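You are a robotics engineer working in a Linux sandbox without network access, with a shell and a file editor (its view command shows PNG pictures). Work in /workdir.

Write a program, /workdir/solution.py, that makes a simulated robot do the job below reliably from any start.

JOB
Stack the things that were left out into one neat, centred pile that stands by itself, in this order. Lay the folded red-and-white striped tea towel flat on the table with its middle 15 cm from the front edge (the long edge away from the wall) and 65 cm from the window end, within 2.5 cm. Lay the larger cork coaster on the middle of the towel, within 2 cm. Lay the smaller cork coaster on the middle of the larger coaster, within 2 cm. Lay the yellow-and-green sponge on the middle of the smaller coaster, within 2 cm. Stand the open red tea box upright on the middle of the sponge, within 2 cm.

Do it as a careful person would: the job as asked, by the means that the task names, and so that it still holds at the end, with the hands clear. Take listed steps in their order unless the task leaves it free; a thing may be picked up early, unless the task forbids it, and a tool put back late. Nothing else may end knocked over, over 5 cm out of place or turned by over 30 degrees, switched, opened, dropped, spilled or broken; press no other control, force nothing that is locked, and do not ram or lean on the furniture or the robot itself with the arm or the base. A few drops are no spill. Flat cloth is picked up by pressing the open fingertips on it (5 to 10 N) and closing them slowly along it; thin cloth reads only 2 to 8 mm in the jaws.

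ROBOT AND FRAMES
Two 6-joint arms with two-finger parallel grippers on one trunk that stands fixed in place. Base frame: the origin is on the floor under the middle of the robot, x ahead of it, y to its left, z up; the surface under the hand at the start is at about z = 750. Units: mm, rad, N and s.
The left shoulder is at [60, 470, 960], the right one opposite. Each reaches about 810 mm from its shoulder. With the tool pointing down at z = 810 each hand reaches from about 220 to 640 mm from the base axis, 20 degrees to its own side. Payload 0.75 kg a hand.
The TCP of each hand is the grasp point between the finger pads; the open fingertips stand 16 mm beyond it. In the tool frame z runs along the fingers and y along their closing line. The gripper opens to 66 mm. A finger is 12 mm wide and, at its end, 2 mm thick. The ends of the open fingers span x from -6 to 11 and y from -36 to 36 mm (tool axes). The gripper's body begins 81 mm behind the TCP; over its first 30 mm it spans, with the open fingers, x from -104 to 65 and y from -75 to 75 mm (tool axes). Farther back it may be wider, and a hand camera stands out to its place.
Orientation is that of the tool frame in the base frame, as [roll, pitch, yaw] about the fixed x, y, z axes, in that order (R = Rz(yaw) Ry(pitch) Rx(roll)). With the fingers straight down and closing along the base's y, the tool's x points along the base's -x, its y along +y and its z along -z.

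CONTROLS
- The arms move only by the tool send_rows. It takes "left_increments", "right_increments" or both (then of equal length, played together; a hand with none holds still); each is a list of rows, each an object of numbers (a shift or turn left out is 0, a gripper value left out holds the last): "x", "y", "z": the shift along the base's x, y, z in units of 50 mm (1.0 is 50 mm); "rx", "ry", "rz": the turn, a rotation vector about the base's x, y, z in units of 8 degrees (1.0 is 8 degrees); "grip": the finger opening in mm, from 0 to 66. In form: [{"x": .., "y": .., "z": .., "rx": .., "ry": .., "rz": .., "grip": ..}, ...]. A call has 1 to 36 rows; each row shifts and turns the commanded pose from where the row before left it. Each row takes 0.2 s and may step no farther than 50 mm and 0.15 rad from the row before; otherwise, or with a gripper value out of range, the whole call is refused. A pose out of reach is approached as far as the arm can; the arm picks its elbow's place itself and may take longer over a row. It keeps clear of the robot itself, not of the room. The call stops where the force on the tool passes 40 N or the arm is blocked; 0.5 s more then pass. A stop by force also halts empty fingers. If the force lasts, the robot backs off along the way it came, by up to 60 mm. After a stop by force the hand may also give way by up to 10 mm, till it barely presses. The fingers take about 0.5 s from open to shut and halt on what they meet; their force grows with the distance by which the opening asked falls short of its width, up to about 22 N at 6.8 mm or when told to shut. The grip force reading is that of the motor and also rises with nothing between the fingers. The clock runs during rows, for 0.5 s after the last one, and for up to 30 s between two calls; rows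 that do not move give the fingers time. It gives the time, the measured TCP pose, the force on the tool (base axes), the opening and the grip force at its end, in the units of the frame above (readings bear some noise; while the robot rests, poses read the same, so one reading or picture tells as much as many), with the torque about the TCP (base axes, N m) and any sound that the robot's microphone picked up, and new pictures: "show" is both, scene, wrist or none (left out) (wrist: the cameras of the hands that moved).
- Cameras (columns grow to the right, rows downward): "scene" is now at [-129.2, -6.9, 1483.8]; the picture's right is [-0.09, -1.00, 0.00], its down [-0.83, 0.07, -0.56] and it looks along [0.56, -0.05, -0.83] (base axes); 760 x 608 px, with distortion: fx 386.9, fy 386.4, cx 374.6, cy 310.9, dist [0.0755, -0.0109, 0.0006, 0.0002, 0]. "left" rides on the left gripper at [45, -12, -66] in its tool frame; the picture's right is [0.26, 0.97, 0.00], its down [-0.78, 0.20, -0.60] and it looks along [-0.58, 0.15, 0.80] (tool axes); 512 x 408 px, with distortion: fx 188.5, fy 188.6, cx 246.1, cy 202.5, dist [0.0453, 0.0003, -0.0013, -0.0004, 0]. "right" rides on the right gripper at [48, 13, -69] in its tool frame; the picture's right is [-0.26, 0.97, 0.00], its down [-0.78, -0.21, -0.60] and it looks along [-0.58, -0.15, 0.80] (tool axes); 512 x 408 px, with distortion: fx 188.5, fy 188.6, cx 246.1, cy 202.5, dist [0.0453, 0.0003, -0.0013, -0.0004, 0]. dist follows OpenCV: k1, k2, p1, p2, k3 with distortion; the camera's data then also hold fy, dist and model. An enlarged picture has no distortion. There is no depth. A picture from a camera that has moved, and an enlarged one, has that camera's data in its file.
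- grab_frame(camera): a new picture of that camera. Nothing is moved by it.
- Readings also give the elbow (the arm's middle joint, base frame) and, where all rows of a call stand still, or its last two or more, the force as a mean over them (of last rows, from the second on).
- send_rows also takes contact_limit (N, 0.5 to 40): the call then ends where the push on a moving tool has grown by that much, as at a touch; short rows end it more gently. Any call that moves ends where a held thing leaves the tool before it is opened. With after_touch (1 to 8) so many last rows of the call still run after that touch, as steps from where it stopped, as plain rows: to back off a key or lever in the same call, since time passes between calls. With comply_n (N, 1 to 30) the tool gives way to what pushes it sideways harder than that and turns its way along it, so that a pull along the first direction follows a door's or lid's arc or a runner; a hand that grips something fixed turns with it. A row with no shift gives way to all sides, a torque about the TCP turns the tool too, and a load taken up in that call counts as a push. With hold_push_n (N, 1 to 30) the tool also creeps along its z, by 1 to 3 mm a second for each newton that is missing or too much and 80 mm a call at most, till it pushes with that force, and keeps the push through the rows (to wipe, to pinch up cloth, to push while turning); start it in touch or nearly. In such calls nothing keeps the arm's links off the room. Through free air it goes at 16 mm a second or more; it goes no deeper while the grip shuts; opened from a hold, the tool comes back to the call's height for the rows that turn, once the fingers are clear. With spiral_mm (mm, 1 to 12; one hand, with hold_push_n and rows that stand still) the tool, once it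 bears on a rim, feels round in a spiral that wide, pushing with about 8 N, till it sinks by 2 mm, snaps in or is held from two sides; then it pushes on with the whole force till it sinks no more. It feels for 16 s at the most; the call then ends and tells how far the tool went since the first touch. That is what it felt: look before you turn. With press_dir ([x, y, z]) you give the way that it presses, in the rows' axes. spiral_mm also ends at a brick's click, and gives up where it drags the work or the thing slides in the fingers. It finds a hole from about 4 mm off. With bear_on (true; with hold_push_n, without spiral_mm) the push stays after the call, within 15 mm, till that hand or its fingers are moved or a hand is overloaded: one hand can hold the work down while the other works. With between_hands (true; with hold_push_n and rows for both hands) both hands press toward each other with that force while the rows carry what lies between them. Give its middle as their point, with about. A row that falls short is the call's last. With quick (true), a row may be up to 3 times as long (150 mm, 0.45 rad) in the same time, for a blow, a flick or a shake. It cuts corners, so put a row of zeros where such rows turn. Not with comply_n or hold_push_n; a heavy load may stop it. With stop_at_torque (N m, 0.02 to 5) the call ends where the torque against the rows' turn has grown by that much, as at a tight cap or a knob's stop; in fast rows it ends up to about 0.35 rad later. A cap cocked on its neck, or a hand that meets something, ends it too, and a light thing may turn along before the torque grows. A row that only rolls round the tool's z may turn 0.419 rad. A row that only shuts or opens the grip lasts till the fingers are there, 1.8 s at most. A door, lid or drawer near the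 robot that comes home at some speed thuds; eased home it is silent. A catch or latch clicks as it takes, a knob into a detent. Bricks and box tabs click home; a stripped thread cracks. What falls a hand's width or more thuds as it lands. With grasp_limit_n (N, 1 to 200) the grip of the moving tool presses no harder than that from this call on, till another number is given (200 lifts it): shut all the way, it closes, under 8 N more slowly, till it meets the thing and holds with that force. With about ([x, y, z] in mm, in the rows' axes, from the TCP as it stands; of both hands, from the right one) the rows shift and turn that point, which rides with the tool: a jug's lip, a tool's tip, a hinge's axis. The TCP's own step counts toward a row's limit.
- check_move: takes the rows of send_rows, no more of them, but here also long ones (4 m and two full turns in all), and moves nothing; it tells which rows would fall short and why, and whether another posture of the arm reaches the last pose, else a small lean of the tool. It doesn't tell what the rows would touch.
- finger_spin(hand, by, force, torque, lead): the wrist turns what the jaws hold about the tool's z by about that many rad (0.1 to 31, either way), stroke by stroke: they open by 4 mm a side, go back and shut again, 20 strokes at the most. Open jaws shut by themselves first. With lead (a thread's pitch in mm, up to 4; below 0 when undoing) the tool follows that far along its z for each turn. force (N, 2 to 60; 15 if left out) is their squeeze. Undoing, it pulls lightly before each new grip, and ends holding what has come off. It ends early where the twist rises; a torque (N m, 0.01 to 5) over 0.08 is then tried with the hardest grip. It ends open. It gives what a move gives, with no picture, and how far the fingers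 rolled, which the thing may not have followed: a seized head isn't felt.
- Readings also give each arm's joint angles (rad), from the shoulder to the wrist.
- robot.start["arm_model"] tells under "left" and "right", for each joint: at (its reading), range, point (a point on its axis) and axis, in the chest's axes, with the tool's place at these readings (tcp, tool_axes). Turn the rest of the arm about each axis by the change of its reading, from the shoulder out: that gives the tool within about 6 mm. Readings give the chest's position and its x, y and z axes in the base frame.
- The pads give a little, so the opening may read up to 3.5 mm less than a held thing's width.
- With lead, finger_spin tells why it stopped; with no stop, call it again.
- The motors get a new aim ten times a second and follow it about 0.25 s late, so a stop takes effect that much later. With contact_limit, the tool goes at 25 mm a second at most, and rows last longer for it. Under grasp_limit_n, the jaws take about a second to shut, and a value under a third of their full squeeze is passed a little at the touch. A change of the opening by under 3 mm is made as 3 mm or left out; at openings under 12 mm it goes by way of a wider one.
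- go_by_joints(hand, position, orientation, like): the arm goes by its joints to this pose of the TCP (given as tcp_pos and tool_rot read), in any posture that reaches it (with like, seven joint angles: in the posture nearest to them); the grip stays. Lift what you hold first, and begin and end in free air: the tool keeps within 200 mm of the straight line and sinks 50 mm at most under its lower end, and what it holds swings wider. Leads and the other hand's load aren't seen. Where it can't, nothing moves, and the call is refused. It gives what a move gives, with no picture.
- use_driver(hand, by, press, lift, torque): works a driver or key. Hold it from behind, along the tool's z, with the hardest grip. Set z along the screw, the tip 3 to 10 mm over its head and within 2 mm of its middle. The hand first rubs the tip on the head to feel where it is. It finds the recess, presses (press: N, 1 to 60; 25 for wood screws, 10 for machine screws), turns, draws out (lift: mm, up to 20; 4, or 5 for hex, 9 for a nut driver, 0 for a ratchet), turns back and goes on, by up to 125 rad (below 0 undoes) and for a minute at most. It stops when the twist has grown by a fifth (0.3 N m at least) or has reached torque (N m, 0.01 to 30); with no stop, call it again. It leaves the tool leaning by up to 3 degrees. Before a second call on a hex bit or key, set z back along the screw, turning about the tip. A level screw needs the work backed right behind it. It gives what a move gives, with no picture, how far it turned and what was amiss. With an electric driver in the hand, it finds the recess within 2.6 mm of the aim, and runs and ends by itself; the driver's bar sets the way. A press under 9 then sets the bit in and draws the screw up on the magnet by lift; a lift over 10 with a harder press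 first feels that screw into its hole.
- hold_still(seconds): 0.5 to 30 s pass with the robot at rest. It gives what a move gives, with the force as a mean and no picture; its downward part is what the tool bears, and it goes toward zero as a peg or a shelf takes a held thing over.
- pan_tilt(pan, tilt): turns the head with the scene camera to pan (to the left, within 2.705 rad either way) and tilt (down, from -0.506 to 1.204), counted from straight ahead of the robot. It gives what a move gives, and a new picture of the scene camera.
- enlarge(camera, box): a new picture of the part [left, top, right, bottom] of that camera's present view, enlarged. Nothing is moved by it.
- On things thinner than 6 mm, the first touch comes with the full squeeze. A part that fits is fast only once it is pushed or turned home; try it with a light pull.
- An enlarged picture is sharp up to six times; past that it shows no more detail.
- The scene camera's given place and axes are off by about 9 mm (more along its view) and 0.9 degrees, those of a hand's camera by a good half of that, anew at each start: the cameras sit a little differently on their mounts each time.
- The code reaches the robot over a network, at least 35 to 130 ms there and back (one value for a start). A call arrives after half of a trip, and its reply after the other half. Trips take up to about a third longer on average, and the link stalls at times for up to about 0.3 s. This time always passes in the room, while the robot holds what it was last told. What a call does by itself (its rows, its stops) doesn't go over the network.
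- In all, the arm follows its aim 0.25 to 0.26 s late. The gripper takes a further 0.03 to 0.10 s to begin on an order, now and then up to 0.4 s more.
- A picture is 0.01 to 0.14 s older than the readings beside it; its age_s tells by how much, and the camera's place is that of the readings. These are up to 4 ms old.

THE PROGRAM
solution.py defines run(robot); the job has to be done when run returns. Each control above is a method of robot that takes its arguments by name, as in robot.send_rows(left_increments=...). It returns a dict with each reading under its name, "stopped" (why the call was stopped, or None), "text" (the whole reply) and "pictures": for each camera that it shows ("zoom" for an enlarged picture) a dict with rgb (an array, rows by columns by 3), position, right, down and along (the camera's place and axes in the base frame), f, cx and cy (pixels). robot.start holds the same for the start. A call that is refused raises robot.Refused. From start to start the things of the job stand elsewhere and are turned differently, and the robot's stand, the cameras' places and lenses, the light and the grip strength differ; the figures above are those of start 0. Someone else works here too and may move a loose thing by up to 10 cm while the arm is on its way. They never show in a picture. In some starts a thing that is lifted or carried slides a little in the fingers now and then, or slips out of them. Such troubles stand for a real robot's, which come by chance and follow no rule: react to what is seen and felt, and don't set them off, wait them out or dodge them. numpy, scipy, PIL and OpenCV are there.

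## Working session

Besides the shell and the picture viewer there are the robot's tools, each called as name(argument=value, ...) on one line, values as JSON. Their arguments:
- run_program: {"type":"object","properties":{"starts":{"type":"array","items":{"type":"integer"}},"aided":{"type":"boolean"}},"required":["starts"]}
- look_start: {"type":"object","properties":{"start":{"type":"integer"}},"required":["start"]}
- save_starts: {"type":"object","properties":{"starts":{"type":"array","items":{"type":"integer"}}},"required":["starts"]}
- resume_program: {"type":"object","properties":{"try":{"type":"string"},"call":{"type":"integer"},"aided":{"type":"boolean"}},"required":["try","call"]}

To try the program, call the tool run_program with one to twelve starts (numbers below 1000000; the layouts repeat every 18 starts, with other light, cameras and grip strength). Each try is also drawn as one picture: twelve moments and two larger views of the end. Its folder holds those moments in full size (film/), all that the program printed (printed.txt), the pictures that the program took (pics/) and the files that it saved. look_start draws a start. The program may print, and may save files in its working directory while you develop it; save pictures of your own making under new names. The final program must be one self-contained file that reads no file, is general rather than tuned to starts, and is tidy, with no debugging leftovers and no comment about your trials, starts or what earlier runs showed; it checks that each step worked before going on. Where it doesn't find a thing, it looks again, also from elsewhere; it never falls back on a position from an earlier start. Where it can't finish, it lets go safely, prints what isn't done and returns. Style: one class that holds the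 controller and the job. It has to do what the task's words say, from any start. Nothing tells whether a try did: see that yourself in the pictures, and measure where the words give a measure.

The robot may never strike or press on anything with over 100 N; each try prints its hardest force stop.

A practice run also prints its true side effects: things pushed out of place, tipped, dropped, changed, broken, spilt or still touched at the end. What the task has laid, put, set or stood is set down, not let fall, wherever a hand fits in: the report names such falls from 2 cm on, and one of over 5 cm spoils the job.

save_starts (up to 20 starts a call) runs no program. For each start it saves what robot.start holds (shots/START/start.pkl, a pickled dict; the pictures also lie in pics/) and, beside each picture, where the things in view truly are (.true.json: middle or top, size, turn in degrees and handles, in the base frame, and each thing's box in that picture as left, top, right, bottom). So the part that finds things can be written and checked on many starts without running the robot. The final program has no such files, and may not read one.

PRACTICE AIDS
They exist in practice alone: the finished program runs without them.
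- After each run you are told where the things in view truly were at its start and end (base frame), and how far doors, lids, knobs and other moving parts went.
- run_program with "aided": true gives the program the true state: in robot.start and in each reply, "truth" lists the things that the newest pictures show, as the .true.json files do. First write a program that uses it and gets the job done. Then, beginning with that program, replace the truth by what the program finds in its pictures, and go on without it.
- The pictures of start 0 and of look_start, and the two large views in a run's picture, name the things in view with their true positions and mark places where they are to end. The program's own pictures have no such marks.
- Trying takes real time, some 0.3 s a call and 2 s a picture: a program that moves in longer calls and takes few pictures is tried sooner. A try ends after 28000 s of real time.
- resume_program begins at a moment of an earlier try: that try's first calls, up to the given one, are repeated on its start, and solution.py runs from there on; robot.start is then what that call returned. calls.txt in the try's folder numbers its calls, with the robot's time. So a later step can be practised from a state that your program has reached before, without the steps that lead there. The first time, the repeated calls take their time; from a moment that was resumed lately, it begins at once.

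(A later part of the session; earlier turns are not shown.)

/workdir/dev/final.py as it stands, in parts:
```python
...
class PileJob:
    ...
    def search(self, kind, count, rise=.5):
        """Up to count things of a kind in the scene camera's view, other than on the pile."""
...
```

```bash
cd /workdir; cat runs/058_start13/log.txt | head -120
```

```text
 #2 swing_to l [320.3 429.1 1055.2] [0.3 -0.9 0.2] F [12. -3. 8.] op 65.9 0.1 [9 -18 106 0 91 9]
 #5 swing_to r [320.6 -429.2 1055.1] [0.6 0.8 0.1] F [11. 2. 7.] op 65.9 0.0 [9 -18 106 0 91 9]
 v6 measure sponge exp [608.7 287.6 754.1] <[606.7 285.2 755.7] yaw 90 tilt 0.0 sup 0.99 sh 0.99> TRUE [597.0, 293.0, 766.0] yaw None tilt None
head [-0.7 -6.1 0. ] [0. 0. 10.3]
 v8 measure tea towel exp [415. 153.2 758.6] <[413.6 151.6 758.7] yaw -0 tilt 0.5 sup 1.00 sh 1.00> TRUE [404.0, 159.0, 758.0] yaw 0.0 tilt 0
== lay_towel <[413.6 151.6 758.7] yaw -0 tilt 0.5 sup 1.00 sh 1.00>
 edge [613.6 -606. 750. ] [0. -100. 0.]
 edge [261.1 0. 750. ] [-100. 0. 0.]
 find_goal [411.1 44. 750. ]
== slide_towel <[413.6 151.6 758.7] yaw -0 tilt 0.5 sup 1.00 sh 1.00> [411.1 44. 750. ] 0.006877043996102672
 #12 swing_to l [413.6 152. 907.7] [0.1 0.3 0.5] F [-12. 10. -1.] op 65.9 0.1 [41 19 92 2 58 -11]
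 #13 move l [413.7 151.6 782.4] [0.1 -0.1 0.2] F [4. -3. 5.] op 65.9 0.1 [41 31 99 3 38 -12]
 v9 measure tea towel exp [413.6 151.6 758.7] <[414.1 150.9 758.8] yaw -1 tilt 0.6 sup 1.00 sh 0.71> TRUE [404.0, 159.0, 758.0] yaw 0.0 tilt 0
 v10 measure tea towel exp [415.1 50.2 758.8] <[414.1 50.2 758.9] yaw -1 tilt 0.7 sup 0.96 sh 0.67> TRUE [405.0, 59.0, 756.0] yaw 0.0 tilt 0
 v11 measure tea towel exp [412.8 44.3 758.9] <[412.6 44.3 759. ] yaw -1 tilt 0.9 sup 0.95 sh 0.66> TRUE [403.0, 53.0, 757.0] yaw 0.0 tilt 0
 #23 swing_to l [410.2 35.1 886.2] [0.7 -0.5 1.9] F [-1. 1. -8.] op 65.9 0.1 [51 38 64 0 69 1]
== let_go
 #24 move l [405.9 40.8 932.3] [0.2 -0.1 1.7] F [-0. 0. -9.] op 65.9 0.0 [51 35 60 0 76 1]
 #25 swing_to l [320.5 430.9 1055.6] [0.5 0.9 0.6] F [13. -3. 5.] op 65.9 0.0 [9 -18 106 0 91 9]
 v12 measure tea towel exp [411.1 44. 758.5] <[408.3 43.3 758.5] yaw 0 tilt 0.4 sup 0.84 sh 0.84> TRUE [399.0, 49.0, 758.0] yaw 0.0 tilt 0
 v14 measure coaster exp [569.4 -107.7 840.2] <[559.3 -107.4 848.4] yaw 1 tilt 0.0 sup 0.99 sh 0.99> TRUE [550.0, -100.0, 848.0] yaw -90.0 tilt 0
 v15 measure coaster exp [622.4 64.8 843.5] <[611.1 62.7 851.7] yaw -3 tilt 0.0 sup 1.00 sh 1.00> TRUE [600.0, 70.0, 853.0] yaw -90.0 tilt 0
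== lay_coaster <[559.3 -107.4 848.4] yaw 1 tilt 0.0 sup 0.99 sh 0.99>
== pinch_coaster left <[559.3 -107.4 848.4] yaw 1 tilt 0.0 sup 0.99 sh 0.99> -1.0846640059600052
 #30 swing_to l [507.4 -10.2 959.2] [-0.5 -0.2 -0.8] F [-12. 11. 2.] op 65.9 0.0 [40 31 89 -67 -22 148]
 #31 grip l [507.4 -10.8 959.5] F [-12. 11. 2.] op 65.9 0.0 [40 31 89 -67 -22 148]
 #32 move l [510.2 -15.5 898.9] [-0.1 -0.9 0.5] F [-12. 10. 6.] op 65.9 0.0 [41 39 89 -53 -26 132]
 v16 look coaster off [-15.9 3.4 -5. ] skew [0. -1.1 0. ] sup 0.99 sh 0.99 mount 0.68 [-2.8 -1.5 2.1]
 #34 move l [525.2 -43.8 859.8] [-0.5 -0.1 1.4] F [-11. 13. 6.] op 65.9 0.0 [43 46 84 -46 -27 127]
 v17 look coaster off [-15.5 2.9 -5.2] skew [0.4 -0.9 -0. ] sup 0.97 sh 0.97 mount 0.68 [-2.8 -1.5 2.1]
 #36 move l [533.2 -55. 849. ] [0.9 1.1 -2.4] F [-14. 15. 6.] op 65.9 0.1 [43 50 79 -47 -25 128]
 #37 move l [533.4 -57.5 855.9] [1.2 -1.4 4.5] F [1. -3. -8.] op 65.9 0.0 [43 50 79 -47 -26 129]
 #38 move l [532.7 -55.8 852.1] [0.4 0.3 0.7] F [2. -2. 3.] op 65.9 0.1 [43 50 79 -47 -25 128]
 v18 look coaster off [-15.2 3.5 -4.6] skew [0.1 -0.7 -0. ] sup 0.89 sh 0.89 mount 0.68 [-2.8 -1.5 2.1]
 #40 move l [539. -71.7 848.6] [-1.4 -0.1 -0.3] F [-13. 15. 6.] op 65.9 0.1 [44 52 74 -52 -23 133]
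 #41 grip l [540.1 -72.6 848.3] F [-6. 8. 3.] op 7.2 22.3 [44 53 73 -50 -23 132]
 #42 move l [538.3 -71.5 895. ] [-1.8 1. -3.3] F [11. -12. -11.] op 5.0 22.2 [44 47 74 -62 -20 144]
== opening in row 11 of 13
 #44 grip l [383.6 71.5 892.1] F [6. -7. -7.] op 0.0 17.2 [53 17 131 5 -33 88]
!! move RuntimeError('the left hand has lost its hold')
== let_go
 #45 move l [357.4 102.2 925.6] [0.5 -0.6 15.3] F [8. -10. -9.] op 0.0 18.0 [53 6 139 6 -34 87]
 #46 swing_to l [320.4 430.4 1056.1] [0.4 0.4 1.1] F [1. -2. -9.] op 0.0 17.4 [8 -18 106 0 91 8]
 v19 measure tea towel exp [408.3 43.3 758.5] <[408.2 43.2 758.6] yaw 0 tilt 0.7 sup 0.84 sh 0.84> TRUE [399.0, 49.0, 758.0] yaw 0.0 tilt 0
 v20 measure coaster exp [408.3 43.3 770. ] <[402.2 53.3 769.9] yaw -0 tilt 0.0 sup 0.98 sh 0.98> TRUE [393.0, 60.0, 770.0] yaw -79.0 tilt 0
== lay_coaster <[402.2 53.3 769.9] yaw -0 tilt 0.0 sup 0.98 sh 0.98>
 v22 measure tea box exp [331.5 -229.9 788.9] <[331.7 -230.5 788.6] yaw 90 tilt 0.1 sup 0.88 sh 0.88> TRUE [320.0, -222.0, 789.0] yaw -90.0 tilt 0
== lay_flat_coaster <[402.2 53.3 769.9] yaw -0 tilt 0.0 sup 0.98 sh 0.98>
 v23 measure coaster exp [402.2 53.3 769.9] <[403.2 53.4 768.6] yaw -0 tilt 0.5 sup 0.99 sh 0.99> TRUE [393.0, 60.0, 770.0] yaw -79.0 tilt 0
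== clasp_coaster <[403.2 53.4 768.6] yaw -0 tilt 0.5 sup 0.99 sh 0.99> l out [0. 1.] z [0. -37.5 -92.7] w 12 r out [0. -1.] z [19.3 37.5 -90.7] w 12
== point_at left <[403.2 53.4 768.6] yaw -0 tilt 0.5 sup 0.99 sh 0.99> [403.2 115.4 768. ]
 #52 swing_to l [403.8 116.2 938. ] [0.6 0.9 -0.1] F [-13. 11. -2.] op 0.0 17.3 [38 19 88 20 61 30]
 #53 move l [401.3 115.6 891.3] [-1.9 0.2 -1.7] F [2. -1. 5.] op 65.9 0.0 [39 22 92 21 54 28]
 v24 look coaster off [-8.1 7.4 -2.8] skew [-1.6 -0.7 0. ] sup 0.99 sh 0.99 mount 0.68 [-2.8 -1.5 2.1]
 #55 grip l [409.1 107.7 892.7] F [4. -2. 5.] op 0.0 15.4 [39 22 93 21 54 27]
 #56 move l [402.8 115.4 806.9] [-0.4 0.1 -1.1] F [4. -2. 5.] op 0.0 15.6 [39 29 99 25 41 21]
 v25 look coaster off [-9.8 6.8 -1.9] skew [-1.7 -0.4 0. ] sup 1.00 sh 0.81 mount 0.68 [-2.8 -1.5 2.1]
 #58 move l [403.5 114.7 784.2] [0.3 -0.7 0.2] F [2. -0. 5.] op 0.0 15.0 [39 32 100 26 39 20]
== point_at right <[403.2 53.4 768.6] yaw -0 tilt 0.5 sup 0.99 sh 0.99> [403.2 -8.6 769.1]
 #59 swing_to r [403.4 -8.5 938.9] [0.2 0.1 -0.2] F [-10. -14. -1.] op 65.9 0.0 [51 28 74 6 54 47]
 #60 move r [402. -7.7 893.3] [-1.2 0.9 -0.8] F [1. 2. 6.] op 65.9 0.0 [52 31 78 7 47 45]
 v26 look coaster off [-13.8 15.4 1.9] skew [-0.5 1.7 -0. ] sup 0.99 sh 0.83 mount 0.69 [-1.2 -1.9 6.9]
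 #62 grip r [414.5 -22.5 890.3] F [-1. -2. 2.] op 0.0 17.4 [52 31 79 7 47 46]
 #63 move r [402.5 -9.7 808.9] [-0.7 -1.1 -0.3] F [4. 3. 6.] op 0.0 17.2 [54 37 84 5 33 48]
 v27 look coaster off [-16.7 16.5 1.9] skew [-0.6 2.5 -0. ] sup 0.99 sh 0.93 mount 0.69 [-1.2 -1.9 6.9]
 #65 move r [402.6 -8.6 784.5] [-0.6 0. -0.6] F [1. 2. 6.] op 0.0 17.2 [55 40 85 4 29 49]
 #66 move l [402. 116.4 764.6] [-1.2 1.1 0.6] F [-4. 4. 9.] op 0.0 14.7 [39 34 100 27 37 18]
 #67 move l [405. 113.8 764.4] [1.8 -1.5 3.4] F [-6. 6. 7.] op 0.0 15.3 [39 35 99 28 36 17]
 #68 move r [401.9 -8.9 765.4] [-1.3 -0.2 0.3] F [-3. -4. 6.] op 0.0 17.1 [55 42 85 4 27 49]
 #69 move r [402.4 -8.6 765. ] [-0.8 0. 2.9] F [-5. -5. 9.] op 0.0 17.0 [55 42 85 5 26 48]
 #70 both l [407.3 105.8 763.3] [4. 1.5 2.3] F [-13. 14. 8.]
 #70 both r [405.3 1.2 764.7] [2. -1.1 2.6] F [-11. -19. 6.]
 #71 both l [407.9 104.7 763.2] [4.6 1.9 2.2] F [-13. 16. 8.]
 #71 both r [405.4 2.2 764.3] [2.2 -1.6 2.2] F [-10. -20. 6.]
 #72 both l [408. 104.7 763. ] [4.8 3.3 2. ] F [-12. 17. 8.]
 #72 both r [405.7 2.4 764.1] [2.5 -2.8 2. ] F [-12. -21. 7.]
 #73 both l [408.1 104.6 762.8] [4.9 4.7 1.8] F [-13. 17. 9.]
 #73 both r [406.6 2.8 763.6] [3.4 -3.9 1.6] F [-12. -24. 9.]
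 #74 both l [407.8 105.2 782.2] [4.5 5.2 -1.2] F [-1. 7. -9.]
 #74 both r [407.2 3.4 781.2] [4. -3.3 -2.4] F [6. 4. -10.]
 v28 measure coaster exp [403.2 53.4 790.6] <[406. 53.7 787.2] yaw -2 tilt 1.4 sup 0.96 sh 0.55> TRUE [398.0, 61.0, 785.0] yaw -81.0 tilt 2
 #76 both l [410.4 93.5 783.4] [4.8 3.9 -1.3] F [-11. 16. 4.]
 #76 both r [409.2 -8.4 782.9] [3.7 -4.7 -2. ] F [11. 14. -8.]
 v29 measure coaster exp [408.3 43.3 788.6] <[409.6 42.4 786.2] yaw -3 tilt 1.7 sup 0.99 sh 0.59> TRUE [400.0, 49.0, 786.0] yaw -81.0 tilt 2
 #78 both l [408.1 94. 774.2] [3.9 3.6 -1.1] F [3. 3. 6.]
 #78 both r [406.7 -8.1 772.2] [2.6 -5.3 -3.3] F [1. -4. 4.]
 #79 both l [404.8 111.2 776.1] [0.5 -1.1 0.8] F [13. -12. -7.]
 #79 both r [404.6 -22.7 778.7] [0.4 1.8 3.1] F [11. 17. -7.]
== let_go
 #80 move l [406.6 126.4 818.4] [2.1 -1.7 0.6] F [12. -10. -8.] op 0.0 15.0 [37 27 100 25 42 21]
 #81 move l [407.6 126.7 951.8] [0.9 0.3 1.8] F [-2. 1. -8.] op 0.0 15.2 [37 15 91 19 62 30]
 #82 swing_to l [320.7 429.5 1055.5] [0.7 -0.5 0.5] F [11. -4. 6.] op 0.0 15.8 [9 -19 108 -1 92 8]
 #83 move r [396.7 -40.7 821.8] [0.8 0.3 2. ] F [11. 14. -6.] op 0.0 17.5 [53 31 94 6 28 45]
 #84 move r [398. -41.6 951.6] [1.3 -0.9 1.6] F [-1. -0. -9.] op 0.0 17.4 [53 21 84 4 48 48]
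 #85 swing_to r [321.6 -429.9 1055.1] [1.6 0.1 0.1] F [12. 3. 6.] op 0.0 17.0 [13 -22 109 0 89 13]
 v30 measure tea towel exp [408.3 43.3 758.5] <[412.2 38.3 758.6] yaw -0 tilt 0.7 sup 0.84 sh 0.84> TRUE [403.0, 44.0, 758.0] yaw -1.0 tilt 0
 v31 measure coaster exp [412.2 38.3 770.1] <[405. 43.5 770. ] yaw -1 tilt 0.0 sup 0.99 sh 0.99> TRUE [396.0, 51.0, 770.0] yaw -81.0 tilt 0
 v33 measure coaster exp [622.2 64.9 843.7] <[611.1 62.7 851.7] yaw -3 tilt 0.0 sup 1.00 sh 1.00> TRUE [600.0, 70.0, 853.0] yaw -90.0 tilt 0
== lay_coaster <[611.1 62.7 851.7] yaw -3 tilt 0.0 sup 1.00 sh 1.00>
== pinch_coaster left <[611.1 62.7 851.7] yaw -3 tilt 0.0 sup 1.00 sh 1.00> -0.8633368590341425
 #90 swing_to l [534.9 147.8 952.6] [-4.7 1.5 -7.4] F [-13. 6. 4.] op 0.0 14.8 [26 19 111 -54 -28 132]
 #91 grip l [535.2 147.9 952.8] F [1. -1. -0.] op 65.8 0.1 [26 19 111 -54 -28 132]
 #92 move l [543.8 143.6 900.6] [0.9 1.1 -1. ] F [-12. 7. 5.] op 65.8 0.1 [26 28 110 -43 -33 119]
 v34 look coaster off [-17.2 1.2 -2.4] skew [0.5 -1.2 0. ] sup 1.00 sh 1.00 mount 0.68 [-2.8 -1.5 2.1]
 #94 move l [563.9 117.6 861.5] [-0.4 0.2 -0.1] F [-11. 8. 6.] op 65.8 0.0 [29 36 107 -35 -36 113]
 v35 look coaster off [-17.1 1.3 -1.7] skew [0.7 -0.8 -0. ] sup 0.93 sh 0.93 mount 0.68 [-2.8 -1.5 2.1]
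 #96 move l [574.3 107.2 855. ] [0.9 0.5 0.3] F [-12. 9. 6.] op 65.8 0.1 [29 38 103 -35 -35 114]
 v36 look coaster off [-16.8 1.6 -1.6] skew [0.8 -0.6 -0. ] sup 0.96 sh 0.96 mount 0.68 [-2.8 -1.5 2.1]
 #98 move l [585.1 93.4 851.7] [0.3 -0. -0.4] F [-14. 9. 6.] op 65.8 0.0 [30 41 98 -36 -33 115]
 #99 grip l [584.8 91.8 852. ] F [-9. 6. 6.] op 7.2 22.3 [30 41 98 -36 -33 115]
 #100 move l [585.4 91.5 902.6] [0.6 -0.3 0.6] F [12. -6. -10.] op 5.0 21.9 [30 34 98 -43 -28 123]
== opening in row 9 of 13
 #102 grip l [382.1 71. 900.8] F [7. -6. -10.] op 0.0 17.6 [53 15 131 5 -32 88]
!! move RuntimeError('the left hand has lost its hold')
== let_go
 #103 move l [355.9 99.3 940.1] [0.2 -3.2 21. ] F [8. -10. -9.] op 0.0 17.5 [54 4 139 6 -32 88]
 #104 swing_to l [320.3 430.4 1056.1] [0.3 0.4 1.1] F [0. -1. -9.] op 0.0 17.3 [9 -18 106 0 91 9]
 v37 measure tea towel exp [412.2 38.3 758.6] <[412.7 37.3 758.8] yaw -1 tilt 0.5 sup 0.82 sh 0.82> TRUE [403.0, 44.0, 758.0] yaw -1.0 tilt 0
 v39 measure coaster exp [571.6 -450.2 825.7] None TRUE [482.0, 73.0, 768.0] yaw -49.0 tilt 18
 v40 measure coaster exp [571.6 -450.2 825.7] None TRUE [482.0, 73.0, 768.0] yaw -49.0 tilt 18
```

```bash
cd /workdir; grep -v '^ #' runs/058_start3/log.txt | sed -n 18,200p | cut -c1-210
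```

```text
 v16 look coaster off [-30.1 -7.8 -5. ] skew [-2.6 6.1 -0. ] sup 1.00 sh 1.00 mount 0.67 [-0.1 -0.4 9.9]
 v17 look coaster off [-25.5 -10.4 -3.6] skew [-2.1 6.8 0. ] sup 0.94 sh 0.94 mount 0.67 [-0.1 -0.4 9.9]
 v18 look coaster off [-25. -9.2 -3.7] skew [-2.2 7. 0. ] sup 0.86 sh 0.86 mount 0.67 [-0.1 -0.4 9.9]
== opening in row 4 of 13
!! move RuntimeError('the left hand has lost its hold')
== let_go
 v19 measure tea towel exp [400.5 38.7 758.5] <[400.1 38.7 758.5] yaw 1 tilt 0.6 sup 0.62 sh 0.62> TRUE [397.0, 48.0, 758.0] yaw 180.0 tilt 0
 v20 measure coaster exp [400.5 38.7 770. ] None TRUE [519.0, -67.0, 799.0] yaw -110.0 tilt 79
 v22 measure coaster exp [612.4 65.2 845.3] <[603. 63.1 852.1] yaw -2 tilt 0.2 sup 1.00 sh 1.00> TRUE [600.0, 70.0, 853.0] yaw -90.0 tilt 0
 v23 measure coaster exp [612.4 65.2 845.3] <[601.4 62.9 850.1] yaw 38 tilt 96.7 sup 1.00 sh 1.00> TRUE [600.0, 70.0, 853.0] yaw -90.0 tilt 0
 measure_fallen <[612.4 65.2 845.3] yaw -0 tilt 0.7 sup 1.00 sh 1.00> -> [603. 63.1 852.1] n [-0.3 0.1 100. ] hover 0
 v24 measure coaster exp [512.8 -71.4 807.6] <[520.5 -74.4 799.5] yaw 42 tilt 78.4 sup 0.98 sh 0.98> TRUE [519.0, -67.0, 799.0] yaw -110.0 tilt 79
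 v25 measure coaster exp [512.8 -71.4 807.6] <[522. -76.2 800.6] yaw -160 tilt 26.3 sup 0.96 sh 0.96> TRUE [519.0, -67.0, 799.0] yaw -110.0 tilt 79
 measure_fallen <[512.8 -71.4 807.6] yaw 45 tilt 82.2 sup 0.90 sh 0.90> -> [520.5 -74.4 799.5] n [-83.6 51.1 20.1] hover 0
== lay_coaster <[520.5 -74.4 799.5] yaw 42 tilt 78.4 sup 0.98 sh 0.98>
 v27 measure tea box exp [374.1 -255.5 788.9] <[372.6 -255. 789. ] yaw 90 tilt 0.1 sup 0.88 sh 0.88> TRUE [370.0, -247.0, 789.0] yaw -90.0 tilt 0
== lay_leaning_coaster <[520.5 -74.4 799.5] yaw 42 tilt 78.4 sup 0.98 sh 0.98>
== pinch_coaster right <[520.5 -74.4 799.5] yaw 42 tilt 78.4 sup 0.98 sh 0.98> 1.4412936329235515
 v28 look coaster off [3.8 0.1 -12.6] skew [-0.4 -0.8 0.3] sup 0.99 sh 0.99 mount 0.61 [6.1 3. -3.7]
 v29 look coaster off [5.1 1. -11. ] skew [-0.5 -0.8 0.1] sup 0.99 sh 0.82 mount 0.61 [6.1 3. -3.7]
 v30 look coaster off [5.5 1.5 -10.3] skew [-0.5 -0.8 0. ] sup 0.98 sh 0.78 mount 0.61 [6.1 3. -3.7]
== set_down_coaster right <[0. 0. 41.] yaw 0 tilt 90.0> 0.6108652381980153
== lower right coaster <[0. 0. 41.] yaw 0 tilt 90.0>
 v31 measure coaster exp [401.6 37.5 880.5] <[404.8 29.1 884.1] yaw 133 tilt 22.1 sup 1.00 sh 0.67> TRUE [399.0, 35.0, 889.0] yaw -124.0 tilt 22
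 watch <[-8.8 2.5 37.7] yaw -1 tilt 91.6>
 v32 measure coaster exp [400.5 39.1 802.1] <[399.6 41. 802.8] yaw 134 tilt 23.7 sup 0.96 sh 0.68> TRUE [394.0, 47.0, 808.0] yaw -123.0 tilt 24
 watch <[-6.6 3.2 37.7] yaw -2 tilt 91.9>
== let_go
 v33 measure tea towel exp [400.5 38.7 758.5] <[399.1 42.3 758.4] yaw -0 tilt 0.7 sup 0.77 sh 0.77> TRUE [397.0, 48.0, 758.0] yaw 180.0 tilt 0
 v34 measure coaster exp [400.5 38.7 770. ] <[392.4 33.7 770. ] yaw 1 tilt 0.1 sup 0.98 sh 0.98> TRUE [391.0, 41.0, 770.0] yaw -123.0 tilt 0
 v36 measure coaster exp [611.8 65.1 845.8] <[602.4 63. 852.6] yaw -3 tilt 0.1 sup 1.00 sh 1.00> TRUE [600.0, 70.0, 853.0] yaw -90.0 tilt 0
== lay_coaster <[602.4 63. 852.6] yaw -3 tilt 0.1 sup 1.00 sh 1.00>
== pinch_coaster left <[602.4 63. 852.6] yaw -3 tilt 0.1 sup 1.00 sh 1.00> -0.8706735543655968
 v37 look coaster off [-27.8 -13.3 -1.9] skew [-3.3 5.2 -0. ] sup 1.00 sh 1.00 mount 0.67 [-0.1 -0.4 9.9]
 v38 look coaster off [-25. -14.1 0.6] skew [-3.3 5.9 0. ] sup 0.88 sh 0.88 mount 0.67 [-0.1 -0.4 9.9]
 v39 look coaster off [-24.1 -12.2 1.1] skew [-3.6 5.9 -0. ] sup 0.86 sh 0.86 mount 0.67 [-0.1 -0.4 9.9]
== opening in row 11 of 13
!! move RuntimeError('the left hand has lost its hold')
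== let_go
 v40 measure tea towel exp [400.5 38.7 758.5] <[400.2 38. 758.4] yaw 1 tilt 0.6 sup 0.59 sh 0.59> TRUE [397.0, 48.0, 758.0] yaw 180.0 tilt 0
 v42 measure coaster exp [551.9 -443. 836.9] None TRUE [391.0, 41.0, 770.0] yaw -123.0 tilt 0
 v43 measure coaster exp [551.9 -443. 836.9] None TRUE [391.0, 41.0, 770.0] yaw -123.0 tilt 0
 measure_fallen <[551.9 -443. 836.9] yaw 1 tilt 15.4 sup 0.78 sh 0.78> -> None
 v44 measure coaster exp [351. 79.3 825.2] <[382.4 88.6 778.7] yaw 4 tilt 74.2 sup 1.00 sh 0.67> TRUE [387.0, 98.0, 774.0] yaw -75.0 tilt 10
 v45 measure coaster exp [351. 79.3 825.2] <[385.9 90.3 777.8] yaw -161 tilt 10.4 sup 1.00 sh 0.68> TRUE [387.0, 98.0, 774.0] yaw -75.0 tilt 10
 measure_fallen <[351. 79.3 825.2] yaw -10 tilt 79.8 sup 0.68 sh 0.68> -> [385.9 90.3 777.8] n [0.6 18. 98.4] hover 0
 v47 measure coaster exp [565.1 -451.1 823.8] None TRUE [391.0, 41.0, 770.0] yaw -123.0 tilt 0
 v48 measure coaster exp [565.1 -451.1 823.8] None TRUE [391.0, 41.0, 770.0] yaw -123.0 tilt 0
 measure_fallen <[565.1 -451.1 823.8] yaw 1 tilt 12.0 sup 0.81 sh 0.81> -> None
 v49 measure coaster exp [350.2 79.1 826.5] <[382.6 88.7 778.4] yaw 1 tilt 74.2 sup 1.00 sh 0.66> TRUE [387.0, 98.0, 774.0] yaw -75.0 tilt 10
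 v50 measure coaster exp [350.2 79.1 826.5] <[386.2 90.3 777.4] yaw 177 tilt 10.4 sup 1.00 sh 0.68> TRUE [387.0, 98.0, 774.0] yaw -75.0 tilt 10
 measure_fallen <[350.2 79.1 826.5] yaw -13 tilt 80.0 sup 0.70 sh 0.70> -> [386.2 90.3 777.4] n [0.5 18.1 98.3] hover 0
== lay_coaster <[386.2 90.3 777.4] yaw 177 tilt 10.4 sup 1.00 sh 0.68>
 v52 measure tea box exp [392.8 -206.9 788.9] <[391.6 -206.2 789. ] yaw 86 tilt 0.1 sup 0.89 sh 0.89> TRUE [389.0, -198.0, 789.0] yaw -94.0 tilt 0
== lay_flat_coaster <[386.2 90.3 777.4] yaw 177 tilt 10.4 sup 1.00 sh 0.68>
 v53 measure coaster exp [386.2 90.3 777.4] <[386.7 90.5 776.7] yaw 177 tilt 10.5 sup 1.00 sh 0.68> TRUE [387.0, 98.0, 774.0] yaw -75.0 tilt 10
== clasp_coaster <[386.7 90.5 776.7] yaw 177 tilt 10.5 sup 1.00 sh 0.68> l out [0. 1.] z [0. -53. -84.8] w 12 r out [0. -1.] z [0. 20.8 -97.8] w 12
== point_at left <[386.7 90.5 776.7] yaw 177 tilt 10.5 sup 1.00 sh 0.68> [386.7 151.5 765.3]
 v54 look coaster off [-2.1 9.9 -9.7] skew [-1. 1.7 -0.3] sup 0.91 sh 0.91 mount 0.67 [-0.1 -0.4 9.9]
 v55 look coaster off [-14.1 7.6 -10. ] skew [-0.7 2.7 -0.5] sup 0.94 sh 0.62 mount 0.67 [-0.1 -0.4 9.9]
== point_at right <[386.7 90.5 776.7] yaw 177 tilt 10.5 sup 1.00 sh 0.68> [386.7 29.5 788. ]
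 v56 look coaster off [2.2 -2.7 -4.8] skew [1.2 -2.1 0.4] sup 0.87 sh 0.87 mount 0.67 [6. 3.2 -3.8]
 v57 look coaster off [2.9 -1. -3.6] skew [1.5 -2.7 0.5] sup 0.87 sh 0.60 mount 0.67 [6. 3.2 -3.8]
 v58 measure coaster exp [386.7 90.5 798.7] <[382.2 91.5 798.4] yaw 1 tilt 2.1 sup 0.98 sh 0.39> TRUE [387.0, 100.0, 790.0] yaw -71.0 tilt 1
 v59 measure coaster exp [392.4 33.7 794.9] <[388.8 38.2 795.8] yaw 1 tilt 7.3 sup 0.86 sh 0.24> TRUE [396.0, 44.0, 787.0] yaw -69.0 tilt 3
== let_go
 v60 measure tea towel exp [400.5 38.7 758.5] <[399.9 44.6 758.4] yaw -0 tilt 0.7 sup 0.76 sh 0.76> TRUE [398.0, 50.0, 758.0] yaw 180.0 tilt 0
 v62 measure coaster exp [586.1 -462. 807.3] None TRUE [402.0, 39.0, 776.0] yaw -73.0 tilt 0
 v63 measure coaster exp [391.7 39.9 775.9] <[403.2 31.2 775.9] yaw -2 tilt 0.0 sup 0.90 sh 0.45> TRUE [397.0, 38.0, 770.0] yaw -124.0 tilt 0
== lay_coaster <[403.2 31.2 775.9] yaw -2 tilt 0.0 sup 0.90 sh 0.45>
 v65 measure tea box exp [392.8 -206.8 788.9] <[391.5 -206.2 789. ] yaw 86 tilt 0.1 sup 0.89 sh 0.89> TRUE [389.0, -198.0, 789.0] yaw -94.0 tilt 0
== lay_flat_coaster <[403.2 31.2 775.9] yaw -2 tilt 0.0 sup 0.90 sh 0.45>
 v66 measure coaster exp [403.2 31.2 775.9] <[396.2 30.5 778.9] yaw 13 tilt 8.8 sup 0.99 sh 0.55> TRUE [402.0, 39.0, 776.0] yaw -73.0 tilt 0
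== clasp_coaster <[396.2 30.5 778.9] yaw 13 tilt 8.8 sup 0.99 sh 0.55> l out [0. 1.] z [0. -53. -84.8] w 12 r out [0. -1.] z [0. 20.8 -97.8] w 12
== point_at left <[396.2 30.5 778.9] yaw 13 tilt 8.8 sup 0.99 sh 0.55> [396.1 92.5 780. ]
 v67 look coaster off [25.5 -18. 0.4] skew [-8.5 -5.7 -1.4] sup 0.98 sh 0.98 mount 0.67 [-0.1 -0.4 9.9]
 v68 look coaster off [9.3 -8.9 -9.1] skew [-8.5 -5.2 -1.4] sup 0.95 sh 0.79 mount 0.67 [-0.1 -0.4 9.9]
== point_at right <[396.2 30.5 778.9] yaw 13 tilt 8.8 sup 0.99 sh 0.55> [396.3 -31.5 777.7]
 v69 look coaster off [-18.5 10.1 3.8] skew [6.6 6.4 1.2] sup 0.92 sh 0.92 mount 0.67 [6. 3.2 -3.8]
 v70 look coaster off [-11. -2.5 -17.8] skew [0.6 11.8 -0.3] sup 0.87 sh 0.65 mount 0.67 [6. 3.2 -3.8]
!! clasp_coaster RuntimeError('the coaster is not between the hands')
== let_go
 v71 measure tea towel exp [399.9 44.6 758.4] <[406.8 57.3 758.4] yaw -0 tilt 0.6 sup 0.61 sh 0.61> TRUE [404.0, 67.0, 758.0] yaw 179.0 tilt 0
 v73 measure coaster exp [409.1 44.4 771.9] <[405.9 43.4 779.2] yaw 6 tilt 1.4 sup 0.98 sh 0.50> TRUE [408.0, 51.0, 776.0] yaw -76.0 tilt 0
 v74 measure coaster exp [409.1 44.4 771.9] <[404.5 43.2 777.4] yaw 147 tilt 72.5 sup 0.98 sh 0.49> TRUE [408.0, 51.0, 776.0] yaw -76.0 tilt 0
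 measure_fallen <[409.1 44.4 771.9] yaw -1 tilt 10.7 sup 0.96 sh 0.96> -> [405.9 43.4 779.2] n [-1.7 1.8 100. ] hover 3
 v76 measure coaster exp [406.2 44.4 775.8] <[403.7 43.5 782. ] yaw 8 tilt 1.6 sup 0.99 sh 0.51> TRUE [408.0, 51.0, 776.0] yaw -76.0 tilt 0
 v77 measure coaster exp [406.2 44.4 775.8] <[404.8 43.2 777.3] yaw 146 tilt 73.0 sup 0.98 sh 0.49> TRUE [408.0, 51.0, 776.0] yaw -76.0 tilt 0
 measure_fallen <[406.2 44.4 775.8] yaw -1 tilt 8.9 sup 0.97 sh 0.97> -> [403.7 43.5 782. ] n [-1.3 2.5 100. ] hover 6
== lay_coaster <[403.7 43.5 782. ] yaw 8 tilt 1.6 sup 0.99 sh 0.51>
 v79 measure tea box exp [392.7 -206.9 788.9] <[391.5 -206.2 789. ] yaw 86 tilt 0.2 sup 0.91 sh 0.91> TRUE [389.0, -198.0, 789.0] yaw -94.0 tilt 0
== lay_flat_coaster <[403.7 43.5 782. ] yaw 8 tilt 1.6 sup 0.99 sh 0.51>
 v80 measure coaster exp [403.7 43.5 782. ] <[403.9 43.4 781.9] yaw 18 tilt 1.5 sup 0.99 sh 0.51> TRUE [408.0, 51.0, 776.0] yaw -76.0 tilt 0
== clasp_coaster <[403.9 43.4 781.9] yaw 18 tilt 1.5 sup 0.99 sh 0.51> l out [0. 1.] z [0. -37.5 -92.7] w 12 r out [0. -1.] z [0. 37.5 -92.7] w 12
== point_at left <[403.9 43.4 781.9] yaw 18 tilt 1.5 sup 0.99 sh 0.51> [403.9 105.4 780.5]
 v81 look coaster off [19.1 -9.2 -7. ] skew [-5.5 -2.9 0. ] sup 0.96 sh 0.96 mount 0.67 [-0.1 -0.4 9.9]
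 v82 look coaster off [2.6 -4.9 -5.9] skew [-8. 0.5 0.1] sup 0.98 sh 0.69 mount 0.67 [-0.1 -0.4 9.9]
== point_at right <[403.9 43.4 781.9] yaw 18 tilt 1.5 sup 0.99 sh 0.51> [403.9 -18.6 783.3]
 v83 look coaster off [-6.6 -3.7 -16.8] skew [-0.1 3.3 -0.1] sup 0.95 sh 0.95 mount 0.67 [6. 3.2 -3.8]
 v84 look coaster off [1.4 0.3 -16.7] skew [-2.2 0.4 -0.2] sup 0.95 sh 0.69 mount 0.67 [6. 3.2 -3.8]
 v85 measure coaster exp [403.9 43.4 803.9] <[385.5 37.8 809.4] yaw 0 tilt 16.0 sup 0.95 sh 0.47> TRUE [413.0, 46.0, 784.0] yaw -73.0 tilt 6
!! lay_flat_coaster RuntimeError('the coaster has not come along')
== let_go
 v86 measure tea towel exp [406.8 57.3 758.4] <[409.3 67.4 758.2] yaw -2 tilt 0.7 sup 0.72 sh 0.72> TRUE [408.0, 73.0, 758.0] yaw 179.0 tilt 0
 v88 measure coaster exp [393.7 39.3 796.8] <[394.4 39. 793. ] yaw -0 tilt 11.0 sup 0.90 sh 0.56> TRUE [412.0, 50.0, 776.0] yaw -73.0 tilt 0
 v89 measure coaster exp [393.7 39.3 796.8] <[391.8 39.4 792.7] yaw 152 tilt 63.5 sup 0.93 sh 0.57> TRUE [412.0, 50.0, 776.0] yaw -73.0 tilt 0
 measure_fallen <[393.7 39.3 796.8] yaw -1 tilt 16.5 sup 0.99 sh 0.99> -> [394.4 39. 793. ] n [-15.6 -11.1 98.2] hover 9
 v91 measure coaster exp [393.3 39.4 797.6] <[394.3 39. 793. ] yaw 1 tilt 10.8 sup 0.90 sh 0.56> TRUE [412.0, 50.0, 776.0] yaw -73.0 tilt 0
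 v92 measure coaster exp [393.3 39.4 797.6] <[391.2 39.4 793.4] yaw 159 tilt 63.6 sup 0.94 sh 0.58> TRUE [412.0, 50.0, 776.0] yaw -73.0 tilt 0
 measure_fallen <[393.3 39.4 797.6] yaw -1 tilt 16.5 sup 0.98 sh 0.98> -> [394.3 39. 793. ] n [-15.4 -10.8 98.2] hover 9
== lay_coaster <[394.3 39. 793. ] yaw 1 tilt 10.8 sup 0.90 sh 0.56>
 v94 measure tea box exp [392.8 -207. 788.9] <[391.5 -206.1 789. ] yaw 86 tilt 0.1 sup 0.92 sh 0.92> TRUE [389.0, -198.0, 789.0] yaw -94.0 tilt 0
== lay_flat_coaster <[394.3 39. 793. ] yaw 1 tilt 10.8 sup 0.90 sh 0.56>
 v95 measure coaster exp [394.3 39. 793. ] <[394.1 39.1 793.3] yaw 0 tilt 10.8 sup 0.92 sh 0.57> TRUE [404.0, 47.0, 770.0] yaw -120.0 tilt 0
== clasp_coaster <[394.1 39.1 793.3] yaw 0 tilt 10.8 sup 0.92 sh 0.57> l out [0. 1.] z [0. -37.5 -92.7] w 12 r out [0. -1.] z [0. 37.5 -92.7] w 12
== point_at left <[394.1 39.1 793.3] yaw 0 tilt 10.8 sup 0.92 sh 0.57> [393.6 100.7 799.9]
 v96 look coaster off [4.8 -82.4 8.3] skew [-24.5 4.3 -1.9] sup 0.62 sh 0.62 mount 0.67 [-0.1 -0.4 9.9]
 v97 look coaster off [4. -63.8 -40.9] skew [-26.8 9.5 -0.6] sup 0.60 sh 0.44 mount 0.67 [-0.1 -0.4 9.9]
== point_at right <[394.1 39.1 793.3] yaw 0 tilt 10.8 sup 0.92 sh 0.57> [394.6 -22.5 786.6]
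 STOP short ['right hand out of reach, approached as far as the arm can: row 4 (row 4: the arm would meet the other arm; short by 11.0 mm and 0.0 rad)']
!! hand_look RuntimeError('the coaster is not where it was')
== let_go
 STOP stopped in row 6 (left hand): the force on the tool passed its limit at 40 | 
!! move RuntimeError('an arm was stopped (stopped in row 6 (left hand): the force on the tool passed its limit at 40 N (the readings are from after the stop) (hand on the other arm); the commanded pose is now t
== let_go
 STOP short ['left hand out of reach, approached as far as the arm can: row 1 (row 1: the arm would meet the other arm; short by 6.0 mm and 0.017 rad)']
 STOP stopped (left hand): the force on the tool passed its limit at 40 N (the re | 
!! swing_to RuntimeError('the left arm was stopped (stopped (left hand): the force on the tool passed its limit at 40 N (the readings are from after the stop); the commanded pose is now the measured one)')
t 360.2
```

```bash
cd /workdir; python3 - <<'E'
import re,glob,numpy as np
rows=[]
for f in sorted(glob.glob('runs/*/log.txt')):
    n=int(f.split('/')[1][:3])
    if n<27: continue
    for l in open(f):
        m=re.search(r'look (.*) off \[(.*?)\] skew \[(.*?)\] sup (\S+) sh (\S+)',l)
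        if m:
            o=np.array(m[2].split(),float); s=np.array(m[3].split(),float)
            rows.append((np.linalg.norm(s),np.linalg.norm(o),m[1],f.split('/')[1],m[4],m[5],l.split()[0]))
rows.sort(reverse=True)
print(len(rows))
for r in rows[:25]: print('%.1f %.0f'%r[:2],*r[2:])
print()
rows.sort(key=lambda r:-r[1])
for r in rows[:10]: print('%.1f %.0f'%r[:2],*r[2:])
E
```

```text
646
28.4 76 coaster 058_start3 0.60 0.44 v97
24.9 83 coaster 058_start3 0.62 0.62 v96
11.8 21 coaster 058_start3 0.87 0.65 v70
10.3 31 coaster 058_start3 0.98 0.98 v67
10.1 16 coaster 058_start3 0.95 0.79 v68
9.5 7 tea towel 033_start75 0.74 0.58 v53
9.3 21 coaster 058_start3 0.92 0.92 v69
9.2 13 tea towel 032_start75 0.94 0.74 v117
9.2 8 tea towel 033_start75 0.78 0.70 v52
8.9 11 tea towel 032_start75 0.96 0.75 v78
8.7 8 tea towel 033_start75 0.87 0.67 v48
8.5 20 tea towel 032_start75 0.89 0.83 v116
8.4 17 tea towel 051_start75 0.93 0.85 v18
8.2 9 tea towel 033_start75 0.90 0.78 v47
8.2 18 tea towel 032_start75 0.91 0.84 v77
8.0 8 coaster 058_start3 0.98 0.69 v82
7.9 4 sponge 057_start93 1.00 0.76 v38
7.3 27 coaster 058_start3 0.86 0.86 v18
7.3 20 sponge 049_start78 0.98 0.98 v47
7.2 19 coaster 030_start75 0.90 0.90 v18
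7.2 5 sponge 057_start93 0.99 0.88 v37
7.2 14 tea towel 045_start75 0.93 0.85 v18
7.2 28 coaster 057_start93 0.91 0.91 v17
7.2 26 coaster 057_start93 0.89 0.89 v18
7.1 28 coaster 058_start3 0.94 0.94 v17

24.9 83 coaster 058_start3 0.62 0.62 v96
28.4 76 coaster 058_start3 0.60 0.44 v97
2.8 60 coaster 049_start78 0.99 0.99 v16
2.5 59 coaster 049_start78 0.98 0.98 v17
3.8 59 coaster 049_start78 0.99 0.99 v15
3.8 54 coaster 049_start78 0.94 0.94 v25
4.6 52 coaster 049_start78 0.99 0.99 v24
3.6 52 coaster 049_start78 0.95 0.95 v26
4.4 43 coaster 058_start0 0.99 0.99 v20
3.9 43 coaster 058_start0 1.00 1.00 v19
```

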